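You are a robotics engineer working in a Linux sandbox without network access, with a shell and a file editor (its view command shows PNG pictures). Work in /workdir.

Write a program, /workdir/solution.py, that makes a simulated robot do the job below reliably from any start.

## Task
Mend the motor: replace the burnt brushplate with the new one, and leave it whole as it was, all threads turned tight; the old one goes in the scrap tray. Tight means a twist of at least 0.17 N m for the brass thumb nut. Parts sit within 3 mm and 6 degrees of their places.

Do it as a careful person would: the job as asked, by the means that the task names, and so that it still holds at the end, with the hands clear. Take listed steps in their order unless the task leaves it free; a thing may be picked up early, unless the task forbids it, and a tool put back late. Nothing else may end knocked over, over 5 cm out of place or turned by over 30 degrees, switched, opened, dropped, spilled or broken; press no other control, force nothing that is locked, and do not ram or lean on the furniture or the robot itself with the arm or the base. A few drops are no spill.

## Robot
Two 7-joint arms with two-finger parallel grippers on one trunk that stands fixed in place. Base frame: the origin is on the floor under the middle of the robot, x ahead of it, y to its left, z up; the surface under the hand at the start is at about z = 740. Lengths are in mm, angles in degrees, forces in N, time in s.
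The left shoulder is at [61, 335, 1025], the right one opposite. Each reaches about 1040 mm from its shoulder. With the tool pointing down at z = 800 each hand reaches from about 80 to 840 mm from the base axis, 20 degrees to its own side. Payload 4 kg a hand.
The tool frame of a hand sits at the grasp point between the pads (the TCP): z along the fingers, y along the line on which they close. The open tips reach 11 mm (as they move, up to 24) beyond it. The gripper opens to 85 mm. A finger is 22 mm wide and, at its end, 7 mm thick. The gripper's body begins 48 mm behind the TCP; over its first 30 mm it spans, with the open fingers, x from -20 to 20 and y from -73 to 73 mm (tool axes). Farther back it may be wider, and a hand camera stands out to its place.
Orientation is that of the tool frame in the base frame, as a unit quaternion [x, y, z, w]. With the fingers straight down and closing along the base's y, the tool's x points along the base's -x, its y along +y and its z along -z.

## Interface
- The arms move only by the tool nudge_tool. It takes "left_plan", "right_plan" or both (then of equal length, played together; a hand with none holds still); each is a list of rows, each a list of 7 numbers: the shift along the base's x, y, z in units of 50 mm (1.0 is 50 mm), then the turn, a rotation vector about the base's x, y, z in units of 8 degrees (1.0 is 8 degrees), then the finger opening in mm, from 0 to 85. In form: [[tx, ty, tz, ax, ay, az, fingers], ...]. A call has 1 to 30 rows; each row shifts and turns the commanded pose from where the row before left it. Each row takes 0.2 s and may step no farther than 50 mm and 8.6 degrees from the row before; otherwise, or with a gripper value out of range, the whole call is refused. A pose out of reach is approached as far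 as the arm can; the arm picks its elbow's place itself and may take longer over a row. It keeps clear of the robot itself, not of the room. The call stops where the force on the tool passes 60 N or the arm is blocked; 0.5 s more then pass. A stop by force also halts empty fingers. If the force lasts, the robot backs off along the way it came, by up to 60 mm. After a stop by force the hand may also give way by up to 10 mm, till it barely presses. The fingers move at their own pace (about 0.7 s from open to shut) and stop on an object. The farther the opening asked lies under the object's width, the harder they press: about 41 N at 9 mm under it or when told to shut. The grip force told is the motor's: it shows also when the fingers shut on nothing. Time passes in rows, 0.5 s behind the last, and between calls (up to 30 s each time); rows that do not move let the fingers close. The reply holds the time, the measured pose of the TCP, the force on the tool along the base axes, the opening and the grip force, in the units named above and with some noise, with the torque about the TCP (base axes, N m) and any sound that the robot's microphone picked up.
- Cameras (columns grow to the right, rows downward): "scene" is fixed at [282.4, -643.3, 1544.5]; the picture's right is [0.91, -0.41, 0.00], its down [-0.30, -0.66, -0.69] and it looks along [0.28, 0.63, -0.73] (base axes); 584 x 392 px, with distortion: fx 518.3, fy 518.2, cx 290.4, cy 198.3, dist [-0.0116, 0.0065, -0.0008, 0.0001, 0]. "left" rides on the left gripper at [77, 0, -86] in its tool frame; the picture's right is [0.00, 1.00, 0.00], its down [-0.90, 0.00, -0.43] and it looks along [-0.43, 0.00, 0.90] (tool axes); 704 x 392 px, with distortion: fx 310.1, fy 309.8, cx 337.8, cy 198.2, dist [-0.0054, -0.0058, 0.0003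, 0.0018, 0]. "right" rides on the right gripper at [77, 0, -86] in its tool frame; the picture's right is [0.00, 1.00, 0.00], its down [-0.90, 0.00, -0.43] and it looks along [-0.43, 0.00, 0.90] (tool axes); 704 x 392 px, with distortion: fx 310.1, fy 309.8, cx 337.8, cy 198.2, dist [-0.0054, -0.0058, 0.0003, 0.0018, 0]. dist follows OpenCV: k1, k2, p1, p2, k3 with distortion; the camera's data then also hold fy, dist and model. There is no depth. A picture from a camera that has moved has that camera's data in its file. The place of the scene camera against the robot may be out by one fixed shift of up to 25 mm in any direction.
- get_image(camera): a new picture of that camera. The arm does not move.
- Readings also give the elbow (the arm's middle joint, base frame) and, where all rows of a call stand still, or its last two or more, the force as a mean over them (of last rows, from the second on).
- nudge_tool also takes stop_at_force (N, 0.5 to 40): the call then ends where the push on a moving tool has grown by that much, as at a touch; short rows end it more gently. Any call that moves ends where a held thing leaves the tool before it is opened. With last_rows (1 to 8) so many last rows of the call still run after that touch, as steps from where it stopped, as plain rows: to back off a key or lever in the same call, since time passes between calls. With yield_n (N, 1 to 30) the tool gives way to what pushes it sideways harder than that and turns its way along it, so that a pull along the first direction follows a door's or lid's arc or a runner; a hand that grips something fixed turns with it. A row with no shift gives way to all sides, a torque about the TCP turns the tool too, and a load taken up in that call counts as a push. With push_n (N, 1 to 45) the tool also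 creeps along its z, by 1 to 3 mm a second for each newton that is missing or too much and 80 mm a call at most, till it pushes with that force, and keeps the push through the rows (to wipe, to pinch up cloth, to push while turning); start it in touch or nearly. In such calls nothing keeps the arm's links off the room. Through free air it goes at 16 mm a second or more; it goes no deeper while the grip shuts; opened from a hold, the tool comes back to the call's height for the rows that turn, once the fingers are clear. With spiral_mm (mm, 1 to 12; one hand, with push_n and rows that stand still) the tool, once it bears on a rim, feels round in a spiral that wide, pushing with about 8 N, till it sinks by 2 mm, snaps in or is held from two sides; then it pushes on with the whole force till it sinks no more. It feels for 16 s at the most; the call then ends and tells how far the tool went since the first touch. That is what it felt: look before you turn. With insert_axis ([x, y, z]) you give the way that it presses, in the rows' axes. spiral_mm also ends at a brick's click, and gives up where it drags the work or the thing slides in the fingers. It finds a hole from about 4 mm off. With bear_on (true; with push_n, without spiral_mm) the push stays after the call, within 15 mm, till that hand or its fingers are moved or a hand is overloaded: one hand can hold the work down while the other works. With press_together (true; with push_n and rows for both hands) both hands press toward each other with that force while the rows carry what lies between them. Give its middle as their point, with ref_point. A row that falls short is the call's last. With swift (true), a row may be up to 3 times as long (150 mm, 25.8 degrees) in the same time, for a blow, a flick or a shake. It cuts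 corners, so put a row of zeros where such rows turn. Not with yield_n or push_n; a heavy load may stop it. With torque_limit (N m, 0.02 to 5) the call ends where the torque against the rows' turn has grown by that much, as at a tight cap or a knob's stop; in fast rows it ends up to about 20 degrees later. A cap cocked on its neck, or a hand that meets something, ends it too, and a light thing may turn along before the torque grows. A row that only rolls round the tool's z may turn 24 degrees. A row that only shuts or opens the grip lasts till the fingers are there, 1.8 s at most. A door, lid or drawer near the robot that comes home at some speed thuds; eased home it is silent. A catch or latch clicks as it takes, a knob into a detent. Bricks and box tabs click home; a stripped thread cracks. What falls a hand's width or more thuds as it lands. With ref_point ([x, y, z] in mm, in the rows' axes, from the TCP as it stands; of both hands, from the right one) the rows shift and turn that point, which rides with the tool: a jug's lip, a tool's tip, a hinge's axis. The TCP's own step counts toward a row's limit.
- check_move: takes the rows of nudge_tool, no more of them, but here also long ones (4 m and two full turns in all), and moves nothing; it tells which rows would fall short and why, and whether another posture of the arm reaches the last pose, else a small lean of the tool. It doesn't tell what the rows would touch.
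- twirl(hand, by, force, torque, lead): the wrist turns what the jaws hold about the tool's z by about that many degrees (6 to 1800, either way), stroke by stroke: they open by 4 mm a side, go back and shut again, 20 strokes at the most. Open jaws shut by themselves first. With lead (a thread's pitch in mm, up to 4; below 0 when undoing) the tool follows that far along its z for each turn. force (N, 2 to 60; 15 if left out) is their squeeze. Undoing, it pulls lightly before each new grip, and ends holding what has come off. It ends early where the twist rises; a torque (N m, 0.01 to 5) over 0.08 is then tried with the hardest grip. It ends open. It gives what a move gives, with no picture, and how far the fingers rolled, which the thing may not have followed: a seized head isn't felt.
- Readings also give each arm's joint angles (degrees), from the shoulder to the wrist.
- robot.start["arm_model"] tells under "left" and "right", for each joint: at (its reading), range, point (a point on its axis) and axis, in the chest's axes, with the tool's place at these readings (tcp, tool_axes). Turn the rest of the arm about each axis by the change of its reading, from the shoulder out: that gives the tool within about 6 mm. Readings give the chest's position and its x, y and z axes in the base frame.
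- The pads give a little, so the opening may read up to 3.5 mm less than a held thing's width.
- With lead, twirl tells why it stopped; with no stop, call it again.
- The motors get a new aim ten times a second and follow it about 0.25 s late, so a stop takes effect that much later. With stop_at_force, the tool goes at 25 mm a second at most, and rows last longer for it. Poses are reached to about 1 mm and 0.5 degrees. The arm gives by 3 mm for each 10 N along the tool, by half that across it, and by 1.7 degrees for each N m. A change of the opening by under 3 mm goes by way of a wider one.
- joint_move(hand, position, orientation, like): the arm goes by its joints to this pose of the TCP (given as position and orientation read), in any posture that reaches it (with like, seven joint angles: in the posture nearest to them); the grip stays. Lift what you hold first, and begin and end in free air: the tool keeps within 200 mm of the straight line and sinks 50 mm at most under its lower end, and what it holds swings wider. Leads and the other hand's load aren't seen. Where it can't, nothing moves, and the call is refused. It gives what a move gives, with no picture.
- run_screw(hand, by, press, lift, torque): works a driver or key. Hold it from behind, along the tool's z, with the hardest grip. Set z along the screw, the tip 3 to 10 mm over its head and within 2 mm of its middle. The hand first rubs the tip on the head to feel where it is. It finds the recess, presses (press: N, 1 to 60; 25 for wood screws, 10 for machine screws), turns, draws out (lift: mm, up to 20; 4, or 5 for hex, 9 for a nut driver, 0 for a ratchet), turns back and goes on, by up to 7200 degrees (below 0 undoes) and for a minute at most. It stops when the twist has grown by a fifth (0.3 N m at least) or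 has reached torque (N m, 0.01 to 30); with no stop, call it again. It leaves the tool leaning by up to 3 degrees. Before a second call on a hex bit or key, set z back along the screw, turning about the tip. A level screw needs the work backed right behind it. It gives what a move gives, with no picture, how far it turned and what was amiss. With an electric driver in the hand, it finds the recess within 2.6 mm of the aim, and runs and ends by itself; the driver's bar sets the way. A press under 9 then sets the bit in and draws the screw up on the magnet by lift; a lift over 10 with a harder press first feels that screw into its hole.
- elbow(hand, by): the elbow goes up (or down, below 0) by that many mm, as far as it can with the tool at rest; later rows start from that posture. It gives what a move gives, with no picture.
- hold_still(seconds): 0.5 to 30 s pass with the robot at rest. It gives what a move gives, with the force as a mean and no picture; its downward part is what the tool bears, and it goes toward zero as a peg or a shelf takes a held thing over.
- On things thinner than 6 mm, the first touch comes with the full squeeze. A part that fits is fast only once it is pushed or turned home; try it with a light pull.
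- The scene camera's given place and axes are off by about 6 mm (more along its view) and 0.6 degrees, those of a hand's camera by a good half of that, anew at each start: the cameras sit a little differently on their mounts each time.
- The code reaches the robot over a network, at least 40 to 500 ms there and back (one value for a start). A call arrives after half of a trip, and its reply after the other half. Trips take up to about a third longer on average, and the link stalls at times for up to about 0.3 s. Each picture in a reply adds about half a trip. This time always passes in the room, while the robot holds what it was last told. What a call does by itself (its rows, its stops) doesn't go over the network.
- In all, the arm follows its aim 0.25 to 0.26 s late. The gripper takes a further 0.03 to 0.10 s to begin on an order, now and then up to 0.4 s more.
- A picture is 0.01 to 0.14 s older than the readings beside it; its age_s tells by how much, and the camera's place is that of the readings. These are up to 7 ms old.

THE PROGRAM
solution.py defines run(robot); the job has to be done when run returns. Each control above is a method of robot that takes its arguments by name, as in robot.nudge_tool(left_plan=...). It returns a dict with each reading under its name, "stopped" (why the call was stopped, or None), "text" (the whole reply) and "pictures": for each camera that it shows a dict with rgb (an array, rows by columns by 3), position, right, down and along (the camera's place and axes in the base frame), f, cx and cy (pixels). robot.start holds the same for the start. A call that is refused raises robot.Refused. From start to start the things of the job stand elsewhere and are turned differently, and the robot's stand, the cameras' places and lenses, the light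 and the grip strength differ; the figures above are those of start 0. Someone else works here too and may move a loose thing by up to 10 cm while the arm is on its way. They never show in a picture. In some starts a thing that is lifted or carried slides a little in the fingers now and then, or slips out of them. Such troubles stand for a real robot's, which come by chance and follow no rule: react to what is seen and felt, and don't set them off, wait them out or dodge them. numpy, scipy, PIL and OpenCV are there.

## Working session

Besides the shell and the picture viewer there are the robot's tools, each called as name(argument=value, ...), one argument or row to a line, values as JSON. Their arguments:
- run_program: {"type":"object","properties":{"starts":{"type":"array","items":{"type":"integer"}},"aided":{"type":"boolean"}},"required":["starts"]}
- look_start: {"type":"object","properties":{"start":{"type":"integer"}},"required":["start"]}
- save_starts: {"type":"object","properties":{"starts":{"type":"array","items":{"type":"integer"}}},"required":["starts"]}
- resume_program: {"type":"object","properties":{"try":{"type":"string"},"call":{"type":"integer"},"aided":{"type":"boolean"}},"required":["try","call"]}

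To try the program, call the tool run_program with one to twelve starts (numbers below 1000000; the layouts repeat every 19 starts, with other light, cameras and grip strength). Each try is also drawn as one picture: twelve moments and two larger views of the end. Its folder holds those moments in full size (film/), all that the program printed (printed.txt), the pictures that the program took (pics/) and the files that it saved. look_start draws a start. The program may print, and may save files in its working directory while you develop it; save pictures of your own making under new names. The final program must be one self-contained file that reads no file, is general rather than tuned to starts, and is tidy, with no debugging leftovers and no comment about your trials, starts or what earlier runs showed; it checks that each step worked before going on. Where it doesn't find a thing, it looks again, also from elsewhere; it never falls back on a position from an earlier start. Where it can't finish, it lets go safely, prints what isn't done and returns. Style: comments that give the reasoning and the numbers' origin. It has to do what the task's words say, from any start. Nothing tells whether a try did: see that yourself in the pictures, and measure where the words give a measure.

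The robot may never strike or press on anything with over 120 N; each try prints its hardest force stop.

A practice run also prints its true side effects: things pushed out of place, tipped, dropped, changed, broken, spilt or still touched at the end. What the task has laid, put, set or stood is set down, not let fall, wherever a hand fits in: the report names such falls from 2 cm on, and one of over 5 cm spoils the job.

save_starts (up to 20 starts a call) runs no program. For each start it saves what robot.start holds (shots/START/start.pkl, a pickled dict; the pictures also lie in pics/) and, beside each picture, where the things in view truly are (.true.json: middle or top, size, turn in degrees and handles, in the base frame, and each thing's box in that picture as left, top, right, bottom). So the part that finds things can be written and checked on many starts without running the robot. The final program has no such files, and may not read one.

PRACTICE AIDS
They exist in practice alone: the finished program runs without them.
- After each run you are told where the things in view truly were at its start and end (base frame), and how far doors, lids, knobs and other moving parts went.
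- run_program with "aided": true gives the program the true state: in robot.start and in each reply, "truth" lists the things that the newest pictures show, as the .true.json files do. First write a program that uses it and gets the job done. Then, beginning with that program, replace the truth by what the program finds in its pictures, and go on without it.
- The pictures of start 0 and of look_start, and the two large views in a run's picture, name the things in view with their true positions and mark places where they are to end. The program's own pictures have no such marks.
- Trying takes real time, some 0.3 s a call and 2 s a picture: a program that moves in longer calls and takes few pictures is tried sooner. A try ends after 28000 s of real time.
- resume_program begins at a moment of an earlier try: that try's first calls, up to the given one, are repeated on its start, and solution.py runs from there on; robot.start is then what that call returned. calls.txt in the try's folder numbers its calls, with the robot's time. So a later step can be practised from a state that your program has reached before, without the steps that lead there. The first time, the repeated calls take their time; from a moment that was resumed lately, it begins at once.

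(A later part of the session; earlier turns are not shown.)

```bash
cd /workdir && sed -n 1,500p src/job.py
```

```text
# ---------------------------------------------------------------------------- job

TRAVEL = 170.0      # TCP over the table: any held part then passes 6 mm or more over the motor
TRAY_FLOOR, TRAY_TOP, TRAY_HALF = 4.0, 25.0, 70.0
LEAFLET = 120.0     # the leaflet stands at least this far behind the motor's middle, and leans back
# The bare motor as upright blocks (x, y, half length, half width, corner radius, top): its
# body, the studs with the shaft, the base and the bracket behind.
MOTOR_BLOCKS = ((0, 0, 0, 0, 50, 88), (0, 0, 0, 38, 4, 108), (12, 0, 63, 70, 0, 7), (57, 0, 8, 62, 0, 68))
FOUND = 0.5         # the merit of a fallen part's fit: the motor's own rims reach 0.4, a part 0.6 or more
FALLEN = 35.0       # a nut tilted by more has tipped over: it does so from 19 degrees on


class Job:
    def __init__(self, robot):
        self.robot = robot
        self.arms = [Arm(robot, 'left'), Arm(robot, 'right')]
        self.table = 740.0      # as the task gives it; a touch on the motor refines it
        self.views = [arm.view(robot.start['pictures'][arm.name]) for arm in self.arms]
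        self.scene = View(robot.start['pictures']['scene'])
        self.active = self.worker = self.motor = self.tray = None
        self.parts, self.bad_spots, self.bad_grips = [], [], []

    # ---- getting about

    def use(self, arm):
        """Only one arm is over the work at a time; the other waits high at its own side."""
        self.stand_back(self.other(arm))
        self.active = arm
        return arm

    def other(self, arm):
        return self.arms[arm is self.arms[0]]

    def aside(self, arm):
        return np.array([300.0, 500.0 * arm.side, self.table + 330])

    def stand_back(self, arm):
        if np.linalg.norm(arm.aim - self.aside(arm)) > 10:
            self.travel(arm, self.aside(arm), arm.easy_yaw(self.aside(arm)), 85.0)

    def rise(self, arm):
        """Up to travel height, ending upright and in the usual posture."""
        if not arm.stuck and (arm.aim[2] < self.table + TRAVEL - 2 or np.abs(arm.angles[1:]).max() > 5):
            arm.go(arm.within_reach(at_height(arm.aim, max(arm.aim[2], self.table + TRAVEL))), arm.yaw, step=30)
        if arm.is_contorted():
            # A move by the joints swings wide, so it has to begin above the leaflet's top.
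            for number in range(4):
                arm.adopt_reading()
                # If it does not get straight up, it has more freedom out at its own side.
                outwards = number and arm.aim[2] > self.table + TRAVEL - 10
                goal = self.aside(arm) if outwards else at_height(arm.aim, self.aside(arm)[2])
                easier = arm.yaw + 0.3 * arm.side * arm.read('joint angles')[6]
                arm.play(arm.line(arm.within_reach(goal), easier, step=30))
                if arm.position[2] > self.aside(arm)[2] - 30:
                    return arm.unwind()
            raise Trouble(f'the {arm.name} arm cannot rise')

    def travel(self, arm, point, yaw, opening=None):
        """To travel height over a point."""
        self.rise(arm)
        arm.go(arm.within_reach(at_height(point, max(point[2], self.table + TRAVEL))), yaw, opening=opening)

    def approach(self, arm, point, yaw, opening=None):
        """To a point below travel height: directly if that is a small move, else from above."""
        if flat_distance(arm.aim, point) > 25 or abs(yaw - arm.yaw) > 15:
            self.travel(arm, point, yaw, opening)
        if np.linalg.norm(arm.aim - point) > 2 or abs(yaw - arm.yaw) > 1 or opening != arm.opening:
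            arm.go(point, yaw, opening=opening, step=30)

    def look(self, arm):
        self.views = self.views[-9:] + [arm.look()]
        return self.views[-1]

    def reaches(self, arm, point, height=75.0):
        """With its camera, each hand stands out 110 mm, and the other one is waiting."""
        return (arm.spare_reach(at_height(point, self.table + height)) >= 0
                and flat_distance(point, self.aside(self.other(arm))) > 240)

    def arm_for(self, point):
        """The working arm if it can look at and handle a thing there, else the nearer one."""
        if self.reaches(self.worker, point):
            return self.worker
        return max(self.arms, key=lambda arm: arm.spare_reach(at_height(point, self.table + 75)))

    def over_motor(self, point):
        return flat_distance(point, self.motor.origin) < 52

    def cramp(self, part, tcp, angles, opening=None):
        """How badly the hand would crowd the things about this part; 0 with 10 mm to spare all round.
        Each time that such a grip has failed counts as 5 mm less."""
        half = (opening or part.opening) / 2
        # The hand as balls (x, y, z, radius): fingers, linkage, body and camera, then the wrist.
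        balls = np.array([(x, side * y, z, r) for side in (-1, 1) for x, y, z, r in (
            (0, half + 3, 11, 10), (0, half + 14, -22, 17), (0, 48, -63, 22), (0, 18, -63, 22), (77, 22, -100, 32))]
            + [(0, 0, -100, 38), (0, 0, -140, 44), (0, 0, -185, 48), (0, 0, -240, 55)])
        tool, into_motor = Pose(tcp, attitude(*angles)), self.motor.inverse()
        centres, radii = into_motor(tool(balls[:, :3])), balls[:, 3]
        # Both fingers have to be on the same side of the tray's wall.
        wall_side = np.sign(self.off_tray_middle(tool(up(15))) - TRAY_HALF)
        off_wall = np.maximum(wall_side * (self.off_tray_middle(self.motor(centres)) - TRAY_HALF), 0)
        blocks = list(MOTOR_BLOCKS)
        for other in self.parts:
            if other is not part and not other.lost:
                x, y, z = into_motor(other.pose(up(other.shape.height / 2)))
                blocks.append((x, y, 0, 0, other.shape.radius, z + other.shape.height / 2))
        # The leaflet is at least behind the part; only the fingers may come close to the table.
        leaflet = max(LEAFLET, into_motor(part.pose.origin)[0] + part.shape.radius)
        gaps = [0.9 * (leaflet + 0.45 * centres[:, 2] - centres[:, 0]),
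                np.where(balls[:, 2] > 0, np.inf, centres[:, 2]),
                np.hypot(off_wall, np.maximum(centres[:, 2] - TRAY_TOP, 0))]
        for x, y, half_x, half_y, radius, top in blocks:
            aside = np.linalg.norm(np.maximum(np.abs(centres[:, :2] - [x, y]) - [half_x, half_y], 0), axis=1) - radius
            gaps.append(np.hypot(np.maximum(aside, 0), np.maximum(centres[:, 2] - top, 0)))
        stops = sum(flat_distance(tcp, place) < 20 and abs(wrap(angles[0] - yaw, 180)) < 25
                    for place, yaw in self.bad_grips)
        return float(np.linalg.norm(np.maximum(10 - (np.array(gaps) - radii), 0))) + 5 * stops

    def choose_yaw(self, arm, part, tcp, yaws):
        """Of the headings that the wrist can take, the one with room, with the camera on the
        robot's side (no glare from there), and with little turning."""
        yaws = [y for y in (arm.unwound(yaw, tcp) for yaw in yaws) if y is not None]
        if not yaws:
            raise Trouble(f'the wrist cannot turn to the {part.name}')
        return min(yaws, key=lambda yaw: 0.05 * abs(wrap(yaw)) + 0.01 * abs(yaw - arm.yaw) + (
            0 if self.over_motor(tcp) else 2 * self.cramp(part, tcp, [yaw])))

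    def feel_height(self, arm, point):
        """The height of a surface that is expected at this point, by a touch with shut fingers."""
        tcp = point + up(tip_reach(0))
        arm.go(tcp + up(18), opening=0.0)
        arm.rest(3)
        if not arm.feel(tcp - up(12), 3.0, step=1.5):
            raise Trouble(f'nothing was felt at {np.round(point)}')
        height = arm.position[2] - tip_reach(0)
        arm.go(arm.aim + up(18))
        return height

    # ---- finding the motor

    def find_nut_pair(self, view, near, span):
        """Two brass rings on the motor's top, as far apart as its studs: right one first."""
        probe = Nut('nut', Pose(near))
        nuts = [view.fit(NUT, Pose(centre - up(NUT.height)), [3, 3, 5, 0, 0, 0])
                for centre, _ in find_circles([view], at_height(near, self.table + NUT_TOP), span, NUT.radius, 10)
                if probe.coloured(view, Pose(centre - up(NUT.height)))]
        return best_fit(((a, b), first + second) for a, first in nuts for b, second in nuts
                        if min(first, second) > 0.55 and b.origin[1] > a.origin[1]
                        and abs(flat_distance(a.origin, b.origin) - 2 * STUDS[1]) < 9)[0]

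    def find_motor(self):
        """Its blue base is looked for in the first pictures, the nearest patch first, since the
        leaflet behind shows blue too. A closer look for the two nuts decides."""
        middle = np.array([600, 0, self.table + 6])
        places = sorted((patch.mean(0) for view in self.views + [self.scene]
                         for patch in view.patches(middle, 400, 'blue', 700)), key=lambda place: place[0])
        places += [np.array([x, y, self.table]) for x in (560, 680) for y in (0, 170, -170)]
        tried = []
        for place in places:
            if any(flat_distance(place, other) < 60 for other in tried):
                continue
            tried.append(place)
            arm = self.use(max(self.arms, key=lambda a: a.spare_reach(at_height(place, self.table + TRAVEL))))
            # High enough to pass over the leaflet, which is 265 mm tall.
            lookout = arm.within_reach(at_height(place, self.table + 290) - [40, 0, 0])
            self.travel(arm, lookout, arm.easy_yaw(lookout), 85.0)
            pair = self.find_nut_pair(self.look(arm), place, 140)
            if pair:
                right, left = (nut.origin for nut in pair)
                self.motor = Pose(at_height((right + left) / 2, self.table), yaw=bearing(left - right) - 90)
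                self.list_parts()
                return
        raise Trouble('the motor was not found')

    def list_parts(self):
        """The motor's parts are in their seats; the pictures so far may show the new plate and the tray."""
        def in_motor(kind, name, y=0.0):
            home = self.motor * Pose([0, y, kind.seat])
            return kind(name, home, home)

        self.nuts = [in_motor(Nut, name, y) for name, y in zip(('right nut', 'left nut'), STUDS)]
        self.cover, self.disc = in_motor(Cover, 'cover'), in_motor(Disc, 'insulating disc')
        self.old, self.new = in_motor(BurntPlate, 'burnt brushplate'), in_motor(Plate, 'new brushplate')
        self.parts = [*self.nuts, self.cover, self.disc, self.old, self.new]
        found = best_fit(found for view in self.views
                         for found in self.new.search(view, self.motor.origin, 450, [(BODY, self.motor)]))[0]
        self.new.pose, self.new.lost = found or Pose(self.motor.origin - [120, 0, 0]), found is None
        for view in self.views:
            self.note_tray(view, self.motor.origin, 450)

    def choose_worker(self):
        """One arm does all the work on the motor. It has to reach both studs, and is best the one
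        that also reaches the tray and the new plate, so that these need no handing over."""
        def merit(arm):
            spare = min(arm.spare_reach(self.motor([0, y, TRAVEL])) for y in STUDS)
            things = sum(self.reaches(arm, pose.origin, 100) for pose in (self.tray, self.new.pose) if pose)
            return min(spare, 10), things, spare

        return max(self.arms, key=merit)

    def measure_motor(self):
        """Looks at the two nuts from all sides, which calibrates the camera and places the studs,
        and touches the cover's boss for the height."""
        arm = self.worker = self.use(self.choose_worker())
        self.rise(arm)
        views, sightings, middles = [], [], []
        for height, turn in [(215, 0)] + [(165, turn) for turn in (0, 90, 180, 270, 225, 135, 45)]:
            point = arm.within_reach(self.motor(up(height)))
            arm.go(point, arm.unwound(arm.side * turn, point) if turn else arm.easy_yaw(point), opening=85.0)
            view = self.look(arm)
            pair = self.find_nut_pair(view, self.motor.origin, 60)
            if pair:
                views.append(view)
                sightings.append(view.project(np.array([nut(up(NUT.height)) for nut in pair])))
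                middles.append((pair[0].origin + pair[1].origin) / 2)
            if len(views) == 5:
                break
        else:
            raise Trouble('the nuts were not seen from all sides')
        middle = np.mean(middles, axis=0)
        self.table = self.feel_height(arm, at_height(middle, self.table + BOSS_TOP)) - BOSS_TOP
        marks = np.array([[0, y, NUT_TOP] for y in STUDS])
        self.motor = arm.calibrate(views, sightings, marks, Pose(at_height(middle, self.table), yaw=self.motor.yaw))
        self.list_parts()

    # ---- finding loose things

    def note_tray(self, view, near, span):
        """Takes the tray's place from a red square of its size that shows whole."""
        for patch in view.patches(at_height(near, self.table + 16), span, 'red', 5000):
            centre, sides, turn = cv2.minAreaRect(patch[:, :2].astype(np.float32))
            if min(sides) > 2 * TRAY_HALF - 3 and max(sides) < 2 * TRAY_HALF + 22:
                self.tray = Pose([*centre, self.table + TRAY_FLOOR], yaw=turn)
                return True
        return False

    def off_tray_middle(self, points):
        return np.abs(self.tray.inverse()(points)[..., :2]).max(-1)

    def glimpse(self, view, part, near, span):
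        """The part's pose, if the picture shows it within `span` of `near`: in its seat, on the
        table, in the tray or caught on top of the motor."""
        seated = flat_distance(near, part.home.origin) < span and part.seated(view)
        if seated:
            return seated

        def plausible(pose):
            """The other nut may be on this line of sight, and the leaflet shows pictures of more."""
            ray = pose(Nut.head) - view.eye
            return not isinstance(part, Nut) or pose.origin[0] < self.motor.origin[0] + LEAFLET and all(
                np.linalg.norm(np.cross(ray, nut.pose(Nut.head) - view.eye)) > 16 * np.linalg.norm(ray)
                for nut in self.nuts if nut is not part and not nut.lost)

        def search(*where):
            return [found for found in part.search(view, *where) if plausible(found[0])]

        finds = search(at_height(near, self.table), span, [(BODY, self.motor)])
        if flat_distance(near, self.tray.origin) < span + TRAY_HALF:
            finds = [found for found in finds if self.off_tray_middle(found[0].origin) > TRAY_HALF]
            finds += search(self.tray.origin, TRAY_HALF)
        if not finds and flat_distance(near, self.motor.origin) < span + 45:
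            finds = [found for z in np.arange(0, part.entry + 5, 4.5)
                     for found in search(self.motor(up(part.seat + z)), 50)]
        return best_fit(finds)[0]

    def confirm(self, arm, part, span):
        """Takes the part's pose from a picture that should show it. Glare or the fingers may
        spoil one, so the hand turns for up to two more."""
        turn = 70 * np.sign(np.mean(arm.yaw_range(arm.aim)) - arm.yaw)
        for number in range(3):
            if number:
                self.travel(arm, arm.aim, arm.yaw + turn, 85.0)
            found = self.glimpse(self.look(arm), part, part.pose.origin, span)
            if found:
                part.pose = found
                return
        part.lost = True
        raise Trouble(f'the {part.name} is not seen where it should be')

    def lookouts(self, near):
        """Pictures, and what they look at: the last known place, then all over the bench."""
        grid = [self.motor.origin + [x, y, 0] for x in (-190, 0) for y in (-290, -130, 130, 290)]
        for place in [near] + sorted(grid, key=lambda place: flat_distance(place, near)):
            arm = self.use(self.arm_for(place))
            point = arm.within_reach(at_height(place, self.table + 235) - [25, 0, 0])
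            self.travel(arm, point, arm.easy_yaw(point), 85.0)
            yield self.look(arm), place

    def hunt(self, part):
        tumbled = part.fell and isinstance(part, Flat)
        for view, place in self.lookouts(part.pose.origin):
            self.note_tray(view, place, 260)
            found = self.find_tumbled(view, part, place) if tumbled else self.glimpse(view, part, place, 260)
            if found:
                part.pose = found
                if tumbled and not self.lies_handy(part):
                    self.rescue(part)
                part.lost = False
                return
        part.fell = True
        raise Trouble(f'the {part.name} was not found')

    def find_missing(self):
        if self.tray is None and not any(self.note_tray(*sight, 260) for sight in self.lookouts(self.motor.origin)):
            raise Trouble('the scrap tray was not found')
        for part in self.parts:
            if part.lost:
                self.hunt(part)

    def turn_round(self, arm, point):
        """Stops with the open hand at three yaws, which brings its camera round the point."""
        point = arm.within_reach(point)
        self.travel(arm, point, arm.easy_yaw(point), 85.0)
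        for turn in (0, 110, 220):
            yield arm.go(point, arm.easy_yaw(point) + arm.side * turn)

    def calibrate_on(self, arm, part):
        """The helping arm's camera is calibrated when it is first needed, on a part on the table."""
        radius, z = part.rim
        marks = np.array([[0, -radius, z], [0, radius, z]])
        views, sightings = [], []
        for _ in self.turn_round(arm, part.pose.origin + up(TRAVEL - 15)):
            self.confirm(arm, part, 25)
            view = self.views[-1]
            seen = view.fit(part.shape, part.pose, [2, 2, 6, 0, 0, part.yaw_slack / 2])[0]
            views.append(view)
            sightings.append(view.project(seen(marks)))
        part.pose = arm.calibrate(views, sightings, marks, part.pose)

    def free_spots(self, part, arms):
        """Bare places on the table in front of the motor that these arms reach, the best first."""
        radius = part.shape.radius
        things = [(other.pose.origin, other.shape.radius) for other in self.parts if other is not part]
        things += [(self.motor.origin, 75), (self.tray.origin, 1.35 * TRAY_HALF)]
        things += [(spot, 20) for spot in self.bad_spots]
        rated = []
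        for x in range(-250, -59, 10):
            for y in range(-300, 301, 10):
                spot = self.motor.origin + [x, y, 0]
                room = min(flat_distance(spot, place) - size - radius for place, size in things)
                if room > 25 and all(self.reaches(arm, spot, TRAVEL) for arm in arms):
                    # Room for the open fingers matters most, then a short way.
                    rated.append((np.hypot(x, y) - 4 * min(room, 55), x, y))
        spots = [self.motor.origin + [x, y, 0] for _, x, y in sorted(rated)]
        arm = self.active
        for aside in (None, 200, -200):
            if aside:       # past the held part
                point = arm.within_reach(self.motor.origin + [-150, aside, 260])
                self.travel(arm, point, arm.easy_yaw(point))
                self.look(arm)
            yield from (spot for spot in spots if self.is_bare(spot, radius + 12))
        raise Trouble(f'there is no free place for the {part.name}')

    def is_bare(self, spot, radius):
        """By the newest picture that shows the place: plain grey, without edges."""
        for view in reversed(self.views):
            points, colour, shown = view.plan(spot, radius, 3.0)
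            inside = np.linalg.norm(points - spot, axis=-1) <= radius
            raised = self.motor(up(50))     # the body, lifted to the nuts' top, stands for the whole motor
            if shown[inside].all() and not BODY.hides(points[inside] - raised, view.eye - raised, 5.0).any():
                slope = np.hypot(*np.gradient(colour.mean(-1)))[inside]
                return has_tint(colour[inside], 'grey').mean() > 0.98 and slope.max() < 0.05
        return False

    # ---- handling

    def sight(self, arm, part, onward=None):
        """Brings the hand over the part, turned for the grip, and measures it from there.
        Returns the yaw for the grip, one from which the wrist can also turn to `onward`."""
        grips = [g for g in part.grips if onward is None or arm.unwound(onward.yaw + g, onward.origin) is not None]
        for _ in range(4):
            before = part.pose
            yaw = self.choose_yaw(arm, part, before(up(part.hold)), [before.yaw + g for g in grips])
            point = before.origin + up(part.shape.height + 50)
            if self.cramp(part, point, [yaw], 85.0):
                point[2] = max(point[2], self.table + NUT_TOP + 20)
            self.approach(arm, arm.within_reach(point), yaw, 85.0)
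            self.confirm(arm, part, 2 * part.shape.radius)
            turn = wrap(part.pose.yaw - before.yaw)
            if flat_distance(part.pose.origin, before.origin) < 8 and abs(turn) < 10:
                if abs(arm.yaw - yaw) > 15:
                    self.approach(arm, arm.within_reach(point), yaw, 85.0)
                return yaw + turn
        raise Trouble(f'the {part.name} does not lie still')

    def grip_point(self, part):
        tcp = part.pose(up(part.hold))
        if isinstance(part, Nut) and self.over_motor(tcp):
            # The fingertips sweep across the cover's boss, and have to stay over it.
            tcp[2] = max(tcp[2], self.table + BOSS_TOP + 3 + tip_reach(part.width))
        if isinstance(part, Plate) and self.off_tray_middle(tcp) < TRAY_HALF:
            # The open fingers stand 3 mm out beyond a plate, so they keep off the tray's wall.
            off = self.tray.inverse()(tcp) * [1, 1, 0]
            tcp -= self.tray.turn.apply(np.clip(off - np.clip(off, -15, 15), -3.5, 3.5))
        return tcp

    def note_grip(self, arm, part):
        if abs(arm.gap - part.width + 0.5) > 3.0:
            raise Trouble(f'the fingers shut to {arm.gap:.0f} mm on the {part.name}')
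        part.held = Pose(arm.position, arm.orientation).inverse() * part.pose
        part.held.origin[1] = 0.0       # the fingers centre it
        arm.load = part

    def close_on(self, arm, part, tcp, angles):
        """Goes down round the part, along the fingers, and shuts them on it."""
        along = attitude(*angles).apply(up(1))
        above = tcp - part.clearance * along
        self.bad_grips.append((tcp, angles[0]))     # till it has worked
        if part.fell or not self.over_motor(tcp) and self.cramp(part, tcp, angles):
            arm.go(at_height(above, max(arm.aim[2], above[2])), *angles, part.opening)
            if arm.feel(above, 6.0, step=5.0):
                raise Trouble(f'there is no room for the hand at the {part.name}')
        arm.go(above, *angles, part.opening, step=20)
        arm.rest(2)
        if arm.feel(tcp, 6.0, step=4.0):
            if (tcp - arm.position) @ along > 4:
                raise Trouble(f'the fingers met something on the way to the {part.name}')
            arm.go(arm.aim - 2 * along)
        arm.rest(1, opening=0.0)
        arm.rest(2)
        self.note_grip(arm, part)
        self.bad_grips.pop()

    def grip(self, arm, part, yaw):
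        """From above, with the fingers along the part's axis."""
        turn = leaning(part.pose.tilt, bearing(part.pose.axis)) * attitude(yaw)
        self.close_on(arm, part, self.grip_point(part), angles_near(turn, yaw))

    def holds(self, arm, part):
        return arm.gap > max(part.width - 4, 1.5) and arm.read('grip_force') > 10

    def check_hold(self, arm, part):
        if not self.holds(arm, part):
            raise Trouble(f'the {part.name} has slipped out of the fingers')

    def lift(self, arm, part):
        """Straight up, slowly till the part is off the studs or the table."""
        free = self.table + (part.seat + part.entry + 4 if self.over_motor(arm.aim) else 14)
        way = free - arm.carried(part).origin[2]
        if way > 0 and arm.feel(arm.aim + up(way), 20.0, step=4.0):
            raise Trouble(f'the {part.name} does not come up')
        self.check_hold(arm, part)
        self.rise(arm)
        self.check_hold(arm, part)

    def take(self, arm, part, onward=None):
        self.use(arm)
        if not arm.calibrated:
            self.calibrate_on(arm, part)
        for _ in range(6):
            yaw = self.sight(arm, part, onward)
            if not self.is_awkward(part, yaw):
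                self.grip(arm, part, yaw)
                return self.lift(arm, part)
            if self.take_aslant(arm, part):
                self.stand_up(arm, part)
            else:
                self.draw_out(arm, part)
        raise Trouble(f'the {part.name} does not stay upright')

    def fetch(self, arm, part, onward=None):
        """Gets a part into this hand, by way of the other one if it lies out of reach."""
        place = part.pose.origin
        first = self.worker if self.over_motor(place) else arm if self.reaches(arm, place) else self.other(arm)
        if first is not arm:
            self.take(first, part)
            self.park(first, part, self.arms)
        self.take(arm, part, onward)

    def measure_hold(self, arm, part):
        """Sees how the part sits in the fingers now. Tells whether it could."""
        self.check_hold(arm, part)
        view = arm.look()
        guess = view.tool * part.held
        level, support = view.fit(part.shape, guess, [2, 2, 0, 0, 0, part.yaw_slack / 2])
        pose, free_support = best_fit(
            view.fit(part.shape, guess.nudged([*view.tool.turn.apply([x, 0, z]), 0, 0, 0]),
                     [3, 3, 3, 3, 3, part.yaw_slack / 2], reaches=(7, 5, 3, 2, 2))
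            for x, z in ((0, 0), (-4, 0), (4, 0), (0, 5)))
        # Height and tilt are seen less well than the fingers keep them: only a clear change counts.
        change = np.degrees((pose.turn * level.turn.inv()).magnitude())
        if abs(pose.origin[2] - level.origin[2]) < 1.2 and change < 2.5 or free_support < support + 0.03:
            pose, free_support = level, support
        if free_support < 0.8 * part.least_support:
            return False
        part.held = view.tool.inverse() * pose
        return True

    def tool_for(self, part, place, yaw):
        """TCP and angles that give the held part this pose; `yaw` is near the hand's yaw there."""
        tool = place * part.held.inverse()
        return tool.origin, angles_near(tool.turn, yaw)

    def turned_with(self, part, origin, yaw):
        """The level pose that the held part has at a place when the hand has this yaw."""
        return Pose(origin, yaw=(Pose(origin, attitude(yaw)) * part.held).yaw)

    def release(self, arm, part, pose):
        """Opens, and draws the fingers back till they are clear of the part."""
        arm.rest(1, opening=part.opening)
        arm.rest(1)
```

```bash
cd /workdir && sed -n 500,990p src/job.py
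```

```text
        arm.rest(1)
        part.pose, part.fell = pose, False
        part.held = arm.load = None
        arm.go(arm.aim - arm.orientation.apply(up(part.clearance)), step=8)

    def set_down(self, arm, part, spot):
        """Stands the held part on a level place and lets go once that bears it. If it touches
        too early, it may have slid in the fingers, so it is measured once more."""
        yaw = self.choose_yaw(arm, part, spot + up(part.hold), arm.yaw + np.arange(0, 360, 15))
        self.travel(arm, spot, yaw)
        for _ in range(2):
            seen = arm.calibrated and self.measure_hold(arm, part)
            place = self.turned_with(part, spot, yaw)
            tcp, angles = self.tool_for(part, place, yaw)
            arm.go(tcp + up(46), *angles, step=30)      # over the tallest loose thing
            touched = arm.feel(tcp + up(4), 4.0, step=5.0) or arm.feel(tcp - up(8), 2.5, step=1.0)
            self.check_hold(arm, part)
            if touched and (arm.position[2] < tcp[2] + 3.5 or not seen):
                return self.release(arm, part, place)
            arm.go(tcp + up(46), step=15)
        self.bad_spots.append(spot)
        raise Trouble(f'the {part.name} found no footing at the expected height')

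    def park(self, arm, part, arms=None):
        """Sets the held part aside, where these arms reach it, and sees that it lies there."""
        self.set_down(arm, part, next(self.free_spots(part, arms or [arm])))
        arm.go(arm.aim + up(25), opening=85.0)
        self.confirm(arm, part, 30)

    def thread(self, arm, part, home, yaw, sink=0.0):
        """Lowers the held part over the studs or the shaft, to `sink` mm over its seat. The holes
        leave about a millimetre of play, so misses are followed by tries a millimetre aside."""
        tries = [(0, 0)] * 2 + [(r, a) for r, count in ((1.1, 6), (2.1, 10)) for a in np.arange(count) * 360 / count]
        self.travel(arm, home.origin, yaw)
        for number, (aside, direction) in enumerate(tries):
            if number in (0, 1, 5, 9, 13) and not self.measure_hold(arm, part):
                raise Trouble(f'the {part.name} is not seen in the fingers')
            tcp, angles = self.tool_for(part, home.nudged([*aside * heading(direction), 0, 0, 0]), yaw)
            arm.go(tcp + up(part.entry + 6), *angles, step=10)
            arm.feel(tcp + up(max(part.entry - 5, sink - 1)), 4.0, step=1.5)
            self.check_hold(arm, part)
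            if arm.position[2] - tcp[2] < part.entry - 2.5:
                break
            arm.go(arm.aim + up(4), step=4)
        else:
            raise Trouble(f'the {part.name} does not go on')
        for force, short in ((7.0, 1.0), (9.0, 1.0), (12.0, 1.0), (15.0, 2.0)):
            arm.feel(at_height(arm.aim, tcp[2] + sink - 2.5), force, step=2.0)
            self.check_hold(arm, part)
            if arm.position[2] - tcp[2] < sink + short:
                return
            # It rubs: give way to the side push (the arm yields 0.15 mm a newton).
            arm.rest(3)
            arm.go(arm.aim + np.clip(0.2 * arm.read('wrist_force') * [1, 1, 0], -0.8, 0.8) + up(0.5))
        raise Trouble(f'the {part.name} stops short of its seat')

    # ---- a nut that has fallen over, or right beside the motor
    # The hand cannot lie flat on the table. So it takes the nut leaning up to 30 degrees to its
    # camera's side and sets it down leaning up to 55 degrees the other way; the camera and the
    # gripper's body then each stay some 25 mm over the table.

    def is_awkward(self, part, yaw):
        tcp = self.grip_point(part)
        return isinstance(part, Nut) and (
            part.pose.tilt > FALLEN or not self.over_motor(tcp) and self.cramp(part, tcp, [yaw]) > 8)

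    def round_head(self, nut, yaw, pitch):
        """The TCP with the fingertips up to 10 mm past the middle of a nut's head; the corner of a
        tip, 11 mm from its middle, has to stay 2 mm over the table. The whole nut lies midway
        between the pads. Where room is short, it may be 7 mm off their middle."""
        head, across = nut.pose(nut.head), heading(yaw + 90)
        room = head[2] - self.table - 2 - 11 * abs(np.sin(np.radians(pitch)))
        depth = min(10.0, room / np.cos(np.radians(pitch)))
        tcp = head - attitude(yaw, pitch).apply(up(tip_reach(nut.width) - depth))
        tcp += across * (across @ (nut.pose(up(NUT.height / 2)) - head))
        return min((tcp + off * heading(yaw) for off in (0, -7, 7)),
                   key=lambda point: max(self.cramp(nut, point, (yaw, pitch)), 3))

    def righting(self, axis):
        """For a nut with this axis in the tool frame: the pitch that brings it nearest to
        upright, and the tilt that is then left."""
        pitch = np.clip(wrap(45 - np.degrees(np.arctan2(axis[0], -axis[2]))) - 45, -55, 30)
        return pitch, np.degrees(np.arccos(min(1.0, attitude(0, pitch).apply(axis)[2])))

    def lean_over(self, arm, tcp, angles):
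        """Brings the hand over a place and leans it, if the arm can go down there so."""
        above = at_height(tcp, max(tcp[2] + 40, self.table + NUT_TOP))
        if arm.spare_reach(above, angles) < 0:
            return False
        self.travel(self.use(arm), tcp, angles[0])
        if not arm.can_go([above, tcp], angles):
            return False
        arm.go(above, *angles)
        return True

    def take_aslant(self, arm, nut):
        """Takes the nut by its head, with the lean that has room and helps most to right it, and tells
        whether there is one. An upside-down nut's head lies too low for more than 20 degrees."""
        head, upside_down = nut.pose(nut.head), nut.pose.tilt > 180 - FALLEN
        lying = nut.pose.tilt > FALLEN and not upside_down
        yaws = [arm.unwound(bearing(nut.pose.axis) + turn, head) for turn in range(0, 360, 90 if lying else 20)]
        leans = [(yaw, pitch) for yaw in yaws if yaw is not None
                 for pitch in (range(-20, 21, 10) if upside_down else range(-30, 31, 15))]

        def cost(lean):
            left = self.righting(attitude(*lean).inv().apply(nut.pose.axis))[1]
            cramp = self.cramp(nut, self.round_head(nut, *lean), lean)
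            return cramp ** 2 + 0.6 * left + 0.006 * abs(lean[0] - arm.yaw)

        for lean in sorted(leans, key=cost)[:12]:
            tcp = self.round_head(nut, *lean)
            if self.cramp(nut, tcp, lean) < 16 and self.lean_over(arm, tcp, lean):
                self.close_on(arm, nut, tcp, (*lean, 0.0))
                self.lift(arm, nut)
                return True
        return False

    def draw_out(self, arm, nut):
        """Draws a nut that lies in a corner 25 mm towards more room, under the shut fingertips."""
        top = max(nut.pose(nut.head) + up(NUT.radius), nut.pose.origin, key=lambda point: point[2])
        way = min((25 * heading(direction) for direction in range(0, 360, 30)),
                  key=lambda shift: sum(self.cramp(nut, top + shift, [yaw]) for yaw in (0, 45, 90, 135)))

        def touch(lean):
            """The TCP that puts the tips' lowest edge on the nut."""
            return top - attitude(*lean).apply([11 * np.sign(lean[1]), 0, tip_reach(0)])

        leans = itertools.product(np.linspace(*arm.yaw_range(top), 15), (0, -20, 20))
        for lean in sorted(leans, key=lambda lean: self.cramp(nut, touch(lean), lean, 1.0) + 0.4 * abs(lean[1]))[:12]:
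            if self.lean_over(arm, touch(lean), lean):
                arm.rest(1, opening=0.0)
                if arm.feel(touch(lean) + up(8), 3.0, step=5.0) or arm.feel(touch(lean) - up(12), 3.0, step=1.0):
                    arm.feel(arm.aim + way - up(1.0), 12.0, step=3.0)
                nut.lost = True
                raise Trouble(f'there was no room to grip the {nut.name}, so it was drawn aside')
        raise Trouble(f'the hand cannot get at the {nut.name}')

    def stand_up(self, arm, nut):
        """Sets the held nut down in the open: upright if the hand can lean far enough (it stands
        from 12 degrees off), else on its side, with room and wrist range to take it again."""
        pitch, left = self.righting(nut.held.axis)
        if 12 < left < 70:
            pitch = min((pitch - 70 + left, pitch + 70 - left), key=abs)
        for spot in self.free_spots(nut, [arm]):
            # The hand leans out to its arm's own side, where the wrist bends most freely.
            for yaw in bearing(spot - arm.shoulder) + arm.side * np.array([105, 135, 75, 165]):
                tcp = spot + nut.head - attitude(yaw, pitch).apply(nut.held(nut.head))
                leans = [(yaw, pitch)] + [(yaw, 30), (yaw + 180, 30)] * int(left > 12)
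                if any(arm.unwound(lean[0], tcp) is None or self.cramp(nut, tcp - up(8), lean) > 1 for lean in leans):
                    continue
                if self.lean_over(arm, tcp, (yaw, pitch)):
                    arm.go(tcp + up(30), step=30)
                    if not arm.feel(tcp + up(6), 4.0, step=4.0):
                        arm.feel(tcp - up(16), 2.5, step=1.0)
                    self.check_hold(arm, nut)
                    self.release(arm, nut, arm.carried(nut))
                    return self.rise(arm)

    # ---- a flat part that has fallen

    def find_tumbled(self, view, part, place):
        """Its pose, if it lies where this picture suggests, or at the motor."""
        rough, merit = part.tumbled([view], [Pose(at_height(place, self.table + 30))], 260, [(BODY, self.motor)])
        places = [at_height(rough.origin, self.table + 30)] if merit > 0.2 else []
        if flat_distance(place, self.motor.origin) < 140:
            places.append(self.motor(up(98)))
        pose, merit = best_fit(self.survey(part, other) for other in places)
        return pose if merit > FOUND else None

    def survey(self, part, place):
        """(pose, merit). One picture leaves the height and the lean in doubt; three from all sides settle them."""
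        arm = self.use(self.arm_for(place))
        if not arm.calibrated:
            standing = [other for other in self.parts if not other.lost and other.pose.tilt < 4
                        and other.pose.origin[2] < self.table + 2]
            self.calibrate_on(arm, min(standing, key=lambda other: flat_distance(other.pose.origin, arm.shoulder)))
        point = [min(place[0], self.motor.origin[0] + LEAFLET), place[1], place[2] / 2 + self.table / 2 + 170]
        views = [self.look(arm) for _ in self.turn_round(arm, point)]
        if all(part.seated(view) for view in views):
            return part.seated(views[0]), np.inf
        planes = [Pose(place)] + [Pose(place, leaning(tilt, direction))
                                  for tilt in (12, 24, 36) for direction in range(0, 360, 720 // tilt)]
        pose, merit = part.tumbled(views, planes, 60, [(BODY, self.motor)])
        if merit < FOUND and self.over_motor(place):    # it may stand on its edge against the motor's side
            planes = [Pose(self.motor(80 * heading(direction) + up(45)), leaning(tilt, direction))
                      for tilt in (48, 60) for direction in range(75, 290, 15)]
            pose, merit = part.tumbled(views, planes, 30, [(BODY, self.motor)])
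        return pose, merit

    def lies_handy(self, part):
        """In its seat, or level on the table or in the tray with room for each of its usual grips."""
        roomy = all(self.cramp(part, self.grip_point(part), [part.pose.yaw + grip]) < 8 for grip in part.grips)
        return part.is_home() or part.pose.tilt < 4 and part.pose.origin[2] < self.table + TRAY_FLOOR + 3 and roomy

    def rated_grips(self, arm, side):
        """(cost, arm, side, TCP, angles) of the grips on a fallen part's upper side. Room counts
        most; then a high grip, with both fingers equally far from the table. For room or reach the
        hand may be pitched against the part, which brings a tip's corner 2 mm nearer to it."""
        for grip, pitch in itertools.product(side.any_grips, (0, -12, 12)):
            turn, reach = side.pose.turn * attitude(grip, pitch), tip_reach(side.width)
            tcp = self.grip_point(side) - (reach - abs(pitch) / 6) * side.pose.axis - turn.apply(up(reach))
            yaw = arm.unwound(angles_of(turn)[0], tcp)
            if yaw is not None and self.reaches(arm, tcp):
                angles = angles_near(turn, yaw)
                cost = self.cramp(side, tcp, angles) + 0.1 * (abs(angles[2]) + self.table - tcp[2]) + 0.4 * abs(pitch)
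                yield cost + 3 * (arm is not self.active), arm, side, tcp, angles

    def rescue(self, part):
        """Takes the part as it lies, and sets it down in the open, the right way up."""
        sides = [part] if part.pose.tilt < 90 else [
            Underside(part, turn) for turn in range(0, 360, 90 if isinstance(part, Plate) else 30)]
        grips = [grip for arm in self.arms for side in sides for grip in self.rated_grips(arm, side)]
        for cost, arm, side, tcp, angles in sorted(grips, key=lambda grip: grip[0]):
            if cost < 35 and self.lean_over(arm, tcp, angles):
                self.close_on(arm, side, tcp, angles)
                self.lift(arm, side)
                if side is not part:
                    arm = self.turn_over(arm, side, part)
                return self.park(arm, part, [arm, self.worker])
        raise Trouble(f'the hand cannot get at the {part.name}')

    def turn_over(self, giver, underside, part):
        """The hands lie level and face each other, and the empty one takes the part by its top.
        Its fingers stand 45 degrees from the giver's, as a plate's holders do. Returns that arm."""
        taker, middle = self.other(giver), np.array([420.0, 0.0, self.table + 260])
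        for arm in (giver, taker):
            self.travel(arm, middle + [0, 150 * arm.side, 0], 180 * arm.side)
            arm.go(arm.aim, arm.yaw, 45 * (arm is taker), 90 * arm.side)
        try:
            giver.go(middle)
            self.check_hold(giver, underside)
            part.pose = giver.carried(underside) * underside.frame.inverse()
            facing = Rotation.from_rotvec(np.cross(part.pose.axis, taker.orientation.apply(up(1))))
            self.close_on(taker, part, part.pose(up(part.hold)), angles_near(facing * taker.orientation, taker.yaw))
            self.active = taker
            self.release(giver, underside, underside.pose)
        finally:
            if taker.load is None:
                taker.rest(1, opening=part.opening)
            for arm in (taker, giver):
                arm.play(arm.line(middle + [0, 150 * arm.side, 0]))
        return self.use(taker)

    # ---- the nuts

    def stroke_ends(self, nut):
        """The yaws between which the wrist turns a nut, a little inside its range."""
        high = self.worker.yaw_range(nut.home.origin)[1]
        return high - 312, high

    def stroke(self, nut, to_yaw, pull=0.0, **options):
        """Turns a gripped nut about its stud, following the thread and pulling by `pull` mm more."""
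        arm, first = self.worker, self.worker.yaw
        axis = at_height(nut.home.origin, arm.aim[2])
        step = 24.0 if np.abs(arm.angles[1:]).max() < 0.5 else 8.4      # only a pure roll may be quick
        turns = np.linspace(0, to_yaw - first, int(np.ceil(abs(to_yaw - first) / step)) + 1)[1:]
        poses = [(Pose(axis, yaw=turn)(arm.aim - axis)
                  + up(max(PITCH * turn / 360, -nut.raised) + pull * min(1.0, abs(turn) / 48)),
                  arm.angles + [turn, 0, 0], 0.0) for turn in turns]
        stopped = arm.play(poses + poses[-1:] * 2, **options)
        nut.put_on_stud(nut.raised + PITCH * (arm.yaw - first) / 360)
        self.check_hold(arm, nut)
        return stopped

    def regrip(self, nut, yaw):
        """Opens, turns the empty hand back and grips the nut again."""
        arm = self.worker
        arm.rest(1, opening=nut.opening)
        nut.held = arm.load = None
        # Only a pure roll may be quick, so the hand is centred and set upright first.
        tcp, yaws = self.grip_point(nut), np.linspace(arm.yaw, yaw, int(abs(yaw - arm.yaw) // 24) + 2)[1:]
        poses = arm.line(tcp, arm.yaw) + [(tcp, np.array([turned, 0, 0]), nut.opening) for turned in yaws]
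        stopped = arm.play(poses + [(*poses[-1][:2], 0.0)])
        if stopped:
            raise Trouble(f'turning back round the {nut.name}: {stopped}')
        arm.aim = at_height(arm.aim, arm.position[2])       # long rolls let the height drift
        self.note_grip(arm, nut)

    def grip_on_stud(self, nut, yaw):
        arm = self.use(self.worker)
        nut.put_on_stud(nut.raised)
        self.approach(arm, arm.within_reach(nut.pose(up(nut.hold + 25))), yaw, nut.opening)
        self.grip(arm, nut, yaw)

    def undo(self, nut):
        """Unscrews a nut. It leaves the thread only if it is pulled meanwhile, so the hand leads
        the thread by 3 mm (some 5 N); it is off when that pull is gone and it comes up freely."""
        arm, (low, high) = self.worker, self.stroke_ends(nut)
        self.grip_on_stud(nut, low)
        for _ in range(11):
            stopped = self.stroke(nut, high, pull=3.0)
            if stopped:
                raise Trouble(f'undoing the {nut.name}: {stopped}')
            way = nut.home.origin[2] + nut.entry + 4 - arm.carried(nut).origin[2]
            if (arm.read('wrist_force')[2] > -2.0 or nut.raised > THREAD - 0.01) \
                    and not arm.feel(arm.aim + up(way), 4.0, step=1.5):
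                nut.pose = arm.carried(nut)
                return self.lift(arm, nut)
            self.regrip(nut, low)
        # The pads have slipped on it all along; the twirl grips harder.
        nut.put_on_stud(0.0)
        self.regrip(nut, (low + high) / 2)
        arm.twirl(-90, 1.0)
        self.release(arm, nut, nut.pose)
        raise Trouble(f'the {nut.name} does not come off')

    def run_down(self, nut):
        """Turns the gripped nut down till the twist rises, or for one stroke beyond the end of
        the thread, since weak pads slip before it does. Lets go of it then."""
        arm, (low, high) = self.worker, self.stroke_ends(nut)
        push = 0.8      # starts the thread
        while True:
            was_down = nut.raised < 0.01
            stopped = self.stroke(nut, low, pull=-push, torque_limit=0.22)
            # A stop in mid-thread may be a jolt: it counts only if a fresh stroke stops at once.
            if was_down or stopped and (nut.raised < 1.0 or high - arm.yaw < 30):
                return self.release(arm, nut, nut.pose)
            self.regrip(nut, high)
            push = 0.0

    def tighten(self, nut):
        """Twists with 0.3 N m, well over the 0.17 asked, or with 0.24 if the pads slip before
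        that. A jolt can pass for the torque, so it has to be reached twice running."""
        arm, yaw = self.worker, sum(self.stroke_ends(nut)) / 2 + 60
        self.grip_on_stud(nut, yaw)
        reached = []
        for torque in (0.3, 0.3, 0.3, 0.24, 0.24, 0.24, 0.24):
            reached.append(arm.twirl(120, torque))
            if reached[-2:] == [True, True]:
                return self.release(arm, nut, nut.home)
            self.regrip(nut, yaw)
        raise Trouble(f'the {nut.name} does not draw tight')

    # ---- the steps; each may be begun again after trouble

    def remove(self, part):
        """Takes a part off the motor and sets it on the table, out of the way."""
        if isinstance(part, Nut) and part.on_stud():
            self.undo(part)
        elif self.over_motor(part.pose.origin) or part.fell:
            self.fetch(self.worker, part)
        else:
            return
        self.park(self.worker, part)

    def note_way_round(self):
        """The new plate is to go in the same way round as the burnt one sits."""
        self.sight(self.use(self.worker), self.old)
        way = 180 * round((self.old.pose.yaw - self.motor.yaw) / 180)
        self.new.home = self.old.home = self.motor * Pose(up(Plate.seat), yaw=way)
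        if not self.old.is_home():
            raise Trouble('the burnt brushplate is not seen in its seat')

    def check_tray(self, arm):
        """Looks at the tray again, past the held plate, from one side of it or the other."""
        near = self.tray.origin
        yaw = arm.easy_yaw(near)
        for side, back in ((1, 0), (-1, 0), (1, 110), (-1, 110), (1, -110)):
            point = at_height(near, self.table + 200) + side * 190 * heading(yaw + 90) - back * heading(yaw)
            point = arm.within_reach(point)
            self.travel(arm, point, arm.easy_yaw(point))
            if self.note_tray(self.look(arm), near, 260):
                return
        raise Trouble('the scrap tray is not seen')

    def is_scrapped(self):
        # Lying flat, the plate has 24 mm of room to each side in the tray.
        return self.off_tray_middle(self.old.pose.origin) < 24 and self.old.pose.tilt < 4 and not self.old.fell

    def scrap(self):
        if self.is_scrapped():
            return
        arm = self.arm_for(self.tray.origin)
        self.fetch(arm, self.old)
        self.check_tray(arm)
        if not self.reaches(arm, self.tray.origin):
            raise Trouble(f'the tray is out of reach of the {arm.name} arm')
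        self.set_down(arm, self.old, self.tray.origin)
        self.rise(arm)
        self.confirm(arm, self.old, 40)
        self.note_tray(self.views[-1], self.tray.origin, 150)
        if not self.is_scrapped():
            raise Trouble('the burnt brushplate does not lie flat in the tray')

    def install(self, part):
        arm = self.worker
        if part.is_home() and not part.fell:
            return
        self.fetch(arm, part, part.home)
        yaw = arm.unwound(angles_of((part.home * part.held.inverse()).turn)[0], part.home.origin)
        if yaw is None:
            raise Trouble(f'the wrist cannot turn the {part.name} to its place')
        self.thread(arm, part, part.home, yaw)
        self.release(arm, part, part.home)
        arm.go(arm.within_reach(part.home(up(part.shape.height + 50))), opening=85.0)
        self.confirm(arm, part, 30)
        if not part.is_home():
            raise Trouble(f'the {part.name} is not seen in its seat')

    def screw_on(self, nut):
        arm, high = self.worker, self.stroke_ends(nut)[1]
        if nut.on_stud():
            self.grip_on_stud(nut, high)
        else:
            self.fetch(arm, nut)
            self.thread(arm, nut, self.turned_with(nut, nut.home.origin, high), high, sink=THREAD)
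            nut.put_on_stud(THREAD)
        self.run_down(nut)
        # A nut that is stuck above its seat is not forced, but taken off and started anew.
        proud = self.feel_height(arm, nut.home(up(NUT.height))) - self.table - NUT_TOP
        if proud > 2.0:
            nut.put_on_stud(proud)
            self.remove(nut)
            raise Trouble(f'the {nut.name} stopped {proud:.1f} mm above its seat')
        nut.put_on_stud(0.0)
        self.tighten(nut)

    def steps(self):
        yield 'find the motor', self.find_motor
        yield 'measure the motor', self.measure_motor
        yield 'find the new brushplate and the scrap tray', self.find_missing
        for part in (*self.nuts, self.cover, self.disc):
            yield f'take off the {part.name}', lambda: self.remove(part)
        yield 'see how the burnt brushplate sits', self.note_way_round
        yield 'put the burnt brushplate in the scrap tray', self.scrap
        for part in (self.new, self.disc, self.cover):
            yield f'fit the {part.name}', lambda: self.install(part)
        for nut in self.nuts:
            yield f'screw on the {nut.name}', lambda: self.screw_on(nut)

    # ---- trouble

    def free_hand(self):
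        """What is still held is set aside, or left on its stud. The hand then goes up open."""
        arm = self.use(self.active)
        part = arm.load
        arm.rest(3)
        if part and not self.holds(arm, part):
            carried = arm.carried(part)
            part.pose, part.lost, part.fell = Pose(carried.origin, yaw=carried.yaw), True, True
            part.held = arm.load = None
        elif isinstance(part, Nut) and part.on_stud():
            self.release(arm, part, part.pose)
        elif isinstance(part, Underside):
            spot = next(self.free_spots(part, [arm]))
            self.travel(arm, spot, arm.easy_yaw(spot))
            self.let_go()
        elif part:
            self.lift(arm, part)
            (self.stand_up if part.held.tilt < 168 and isinstance(part, Nut) else self.park)(arm, part)
        if arm.opening < 30:
            arm.rest(1, opening=float(np.clip(arm.gap + 12, 30, 85)))
        self.rise(arm)

    def let_go(self):
        """The last resort: a held part is lowered till something bears it."""
        arm = self.active
        if arm.load:
            arm.feel(at_height(arm.aim, self.table + 15), 4.0, step=3.0)
            self.release(arm, arm.load, arm.load.pose)

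    def attempt(self, name, *actions):
        """Tells whether all went well. A fault in one picture or move must not end the job."""
        try:
            for action in actions:
                action()
        except Exception as trouble:
            print(f'{name}: {trouble}')
            return False
        return True

    def run(self):
        for name, step in self.steps():
            recovery = [self.free_hand, self.find_missing] if self.worker and self.worker.calibrated else []
            if not (self.attempt(name, step) or any(self.attempt(name, *recovery, step) for _ in range(10))):
                print(f'Not done: {name}, and all that follows it.')
                if recovery and not self.attempt('set the part aside', self.free_hand):
                    self.attempt('let go', self.let_go)
                break
        for arm in self.arms:
            self.attempt('stand back', lambda: self.stand_back(arm))


def run(robot):
    Job(robot).run()
```

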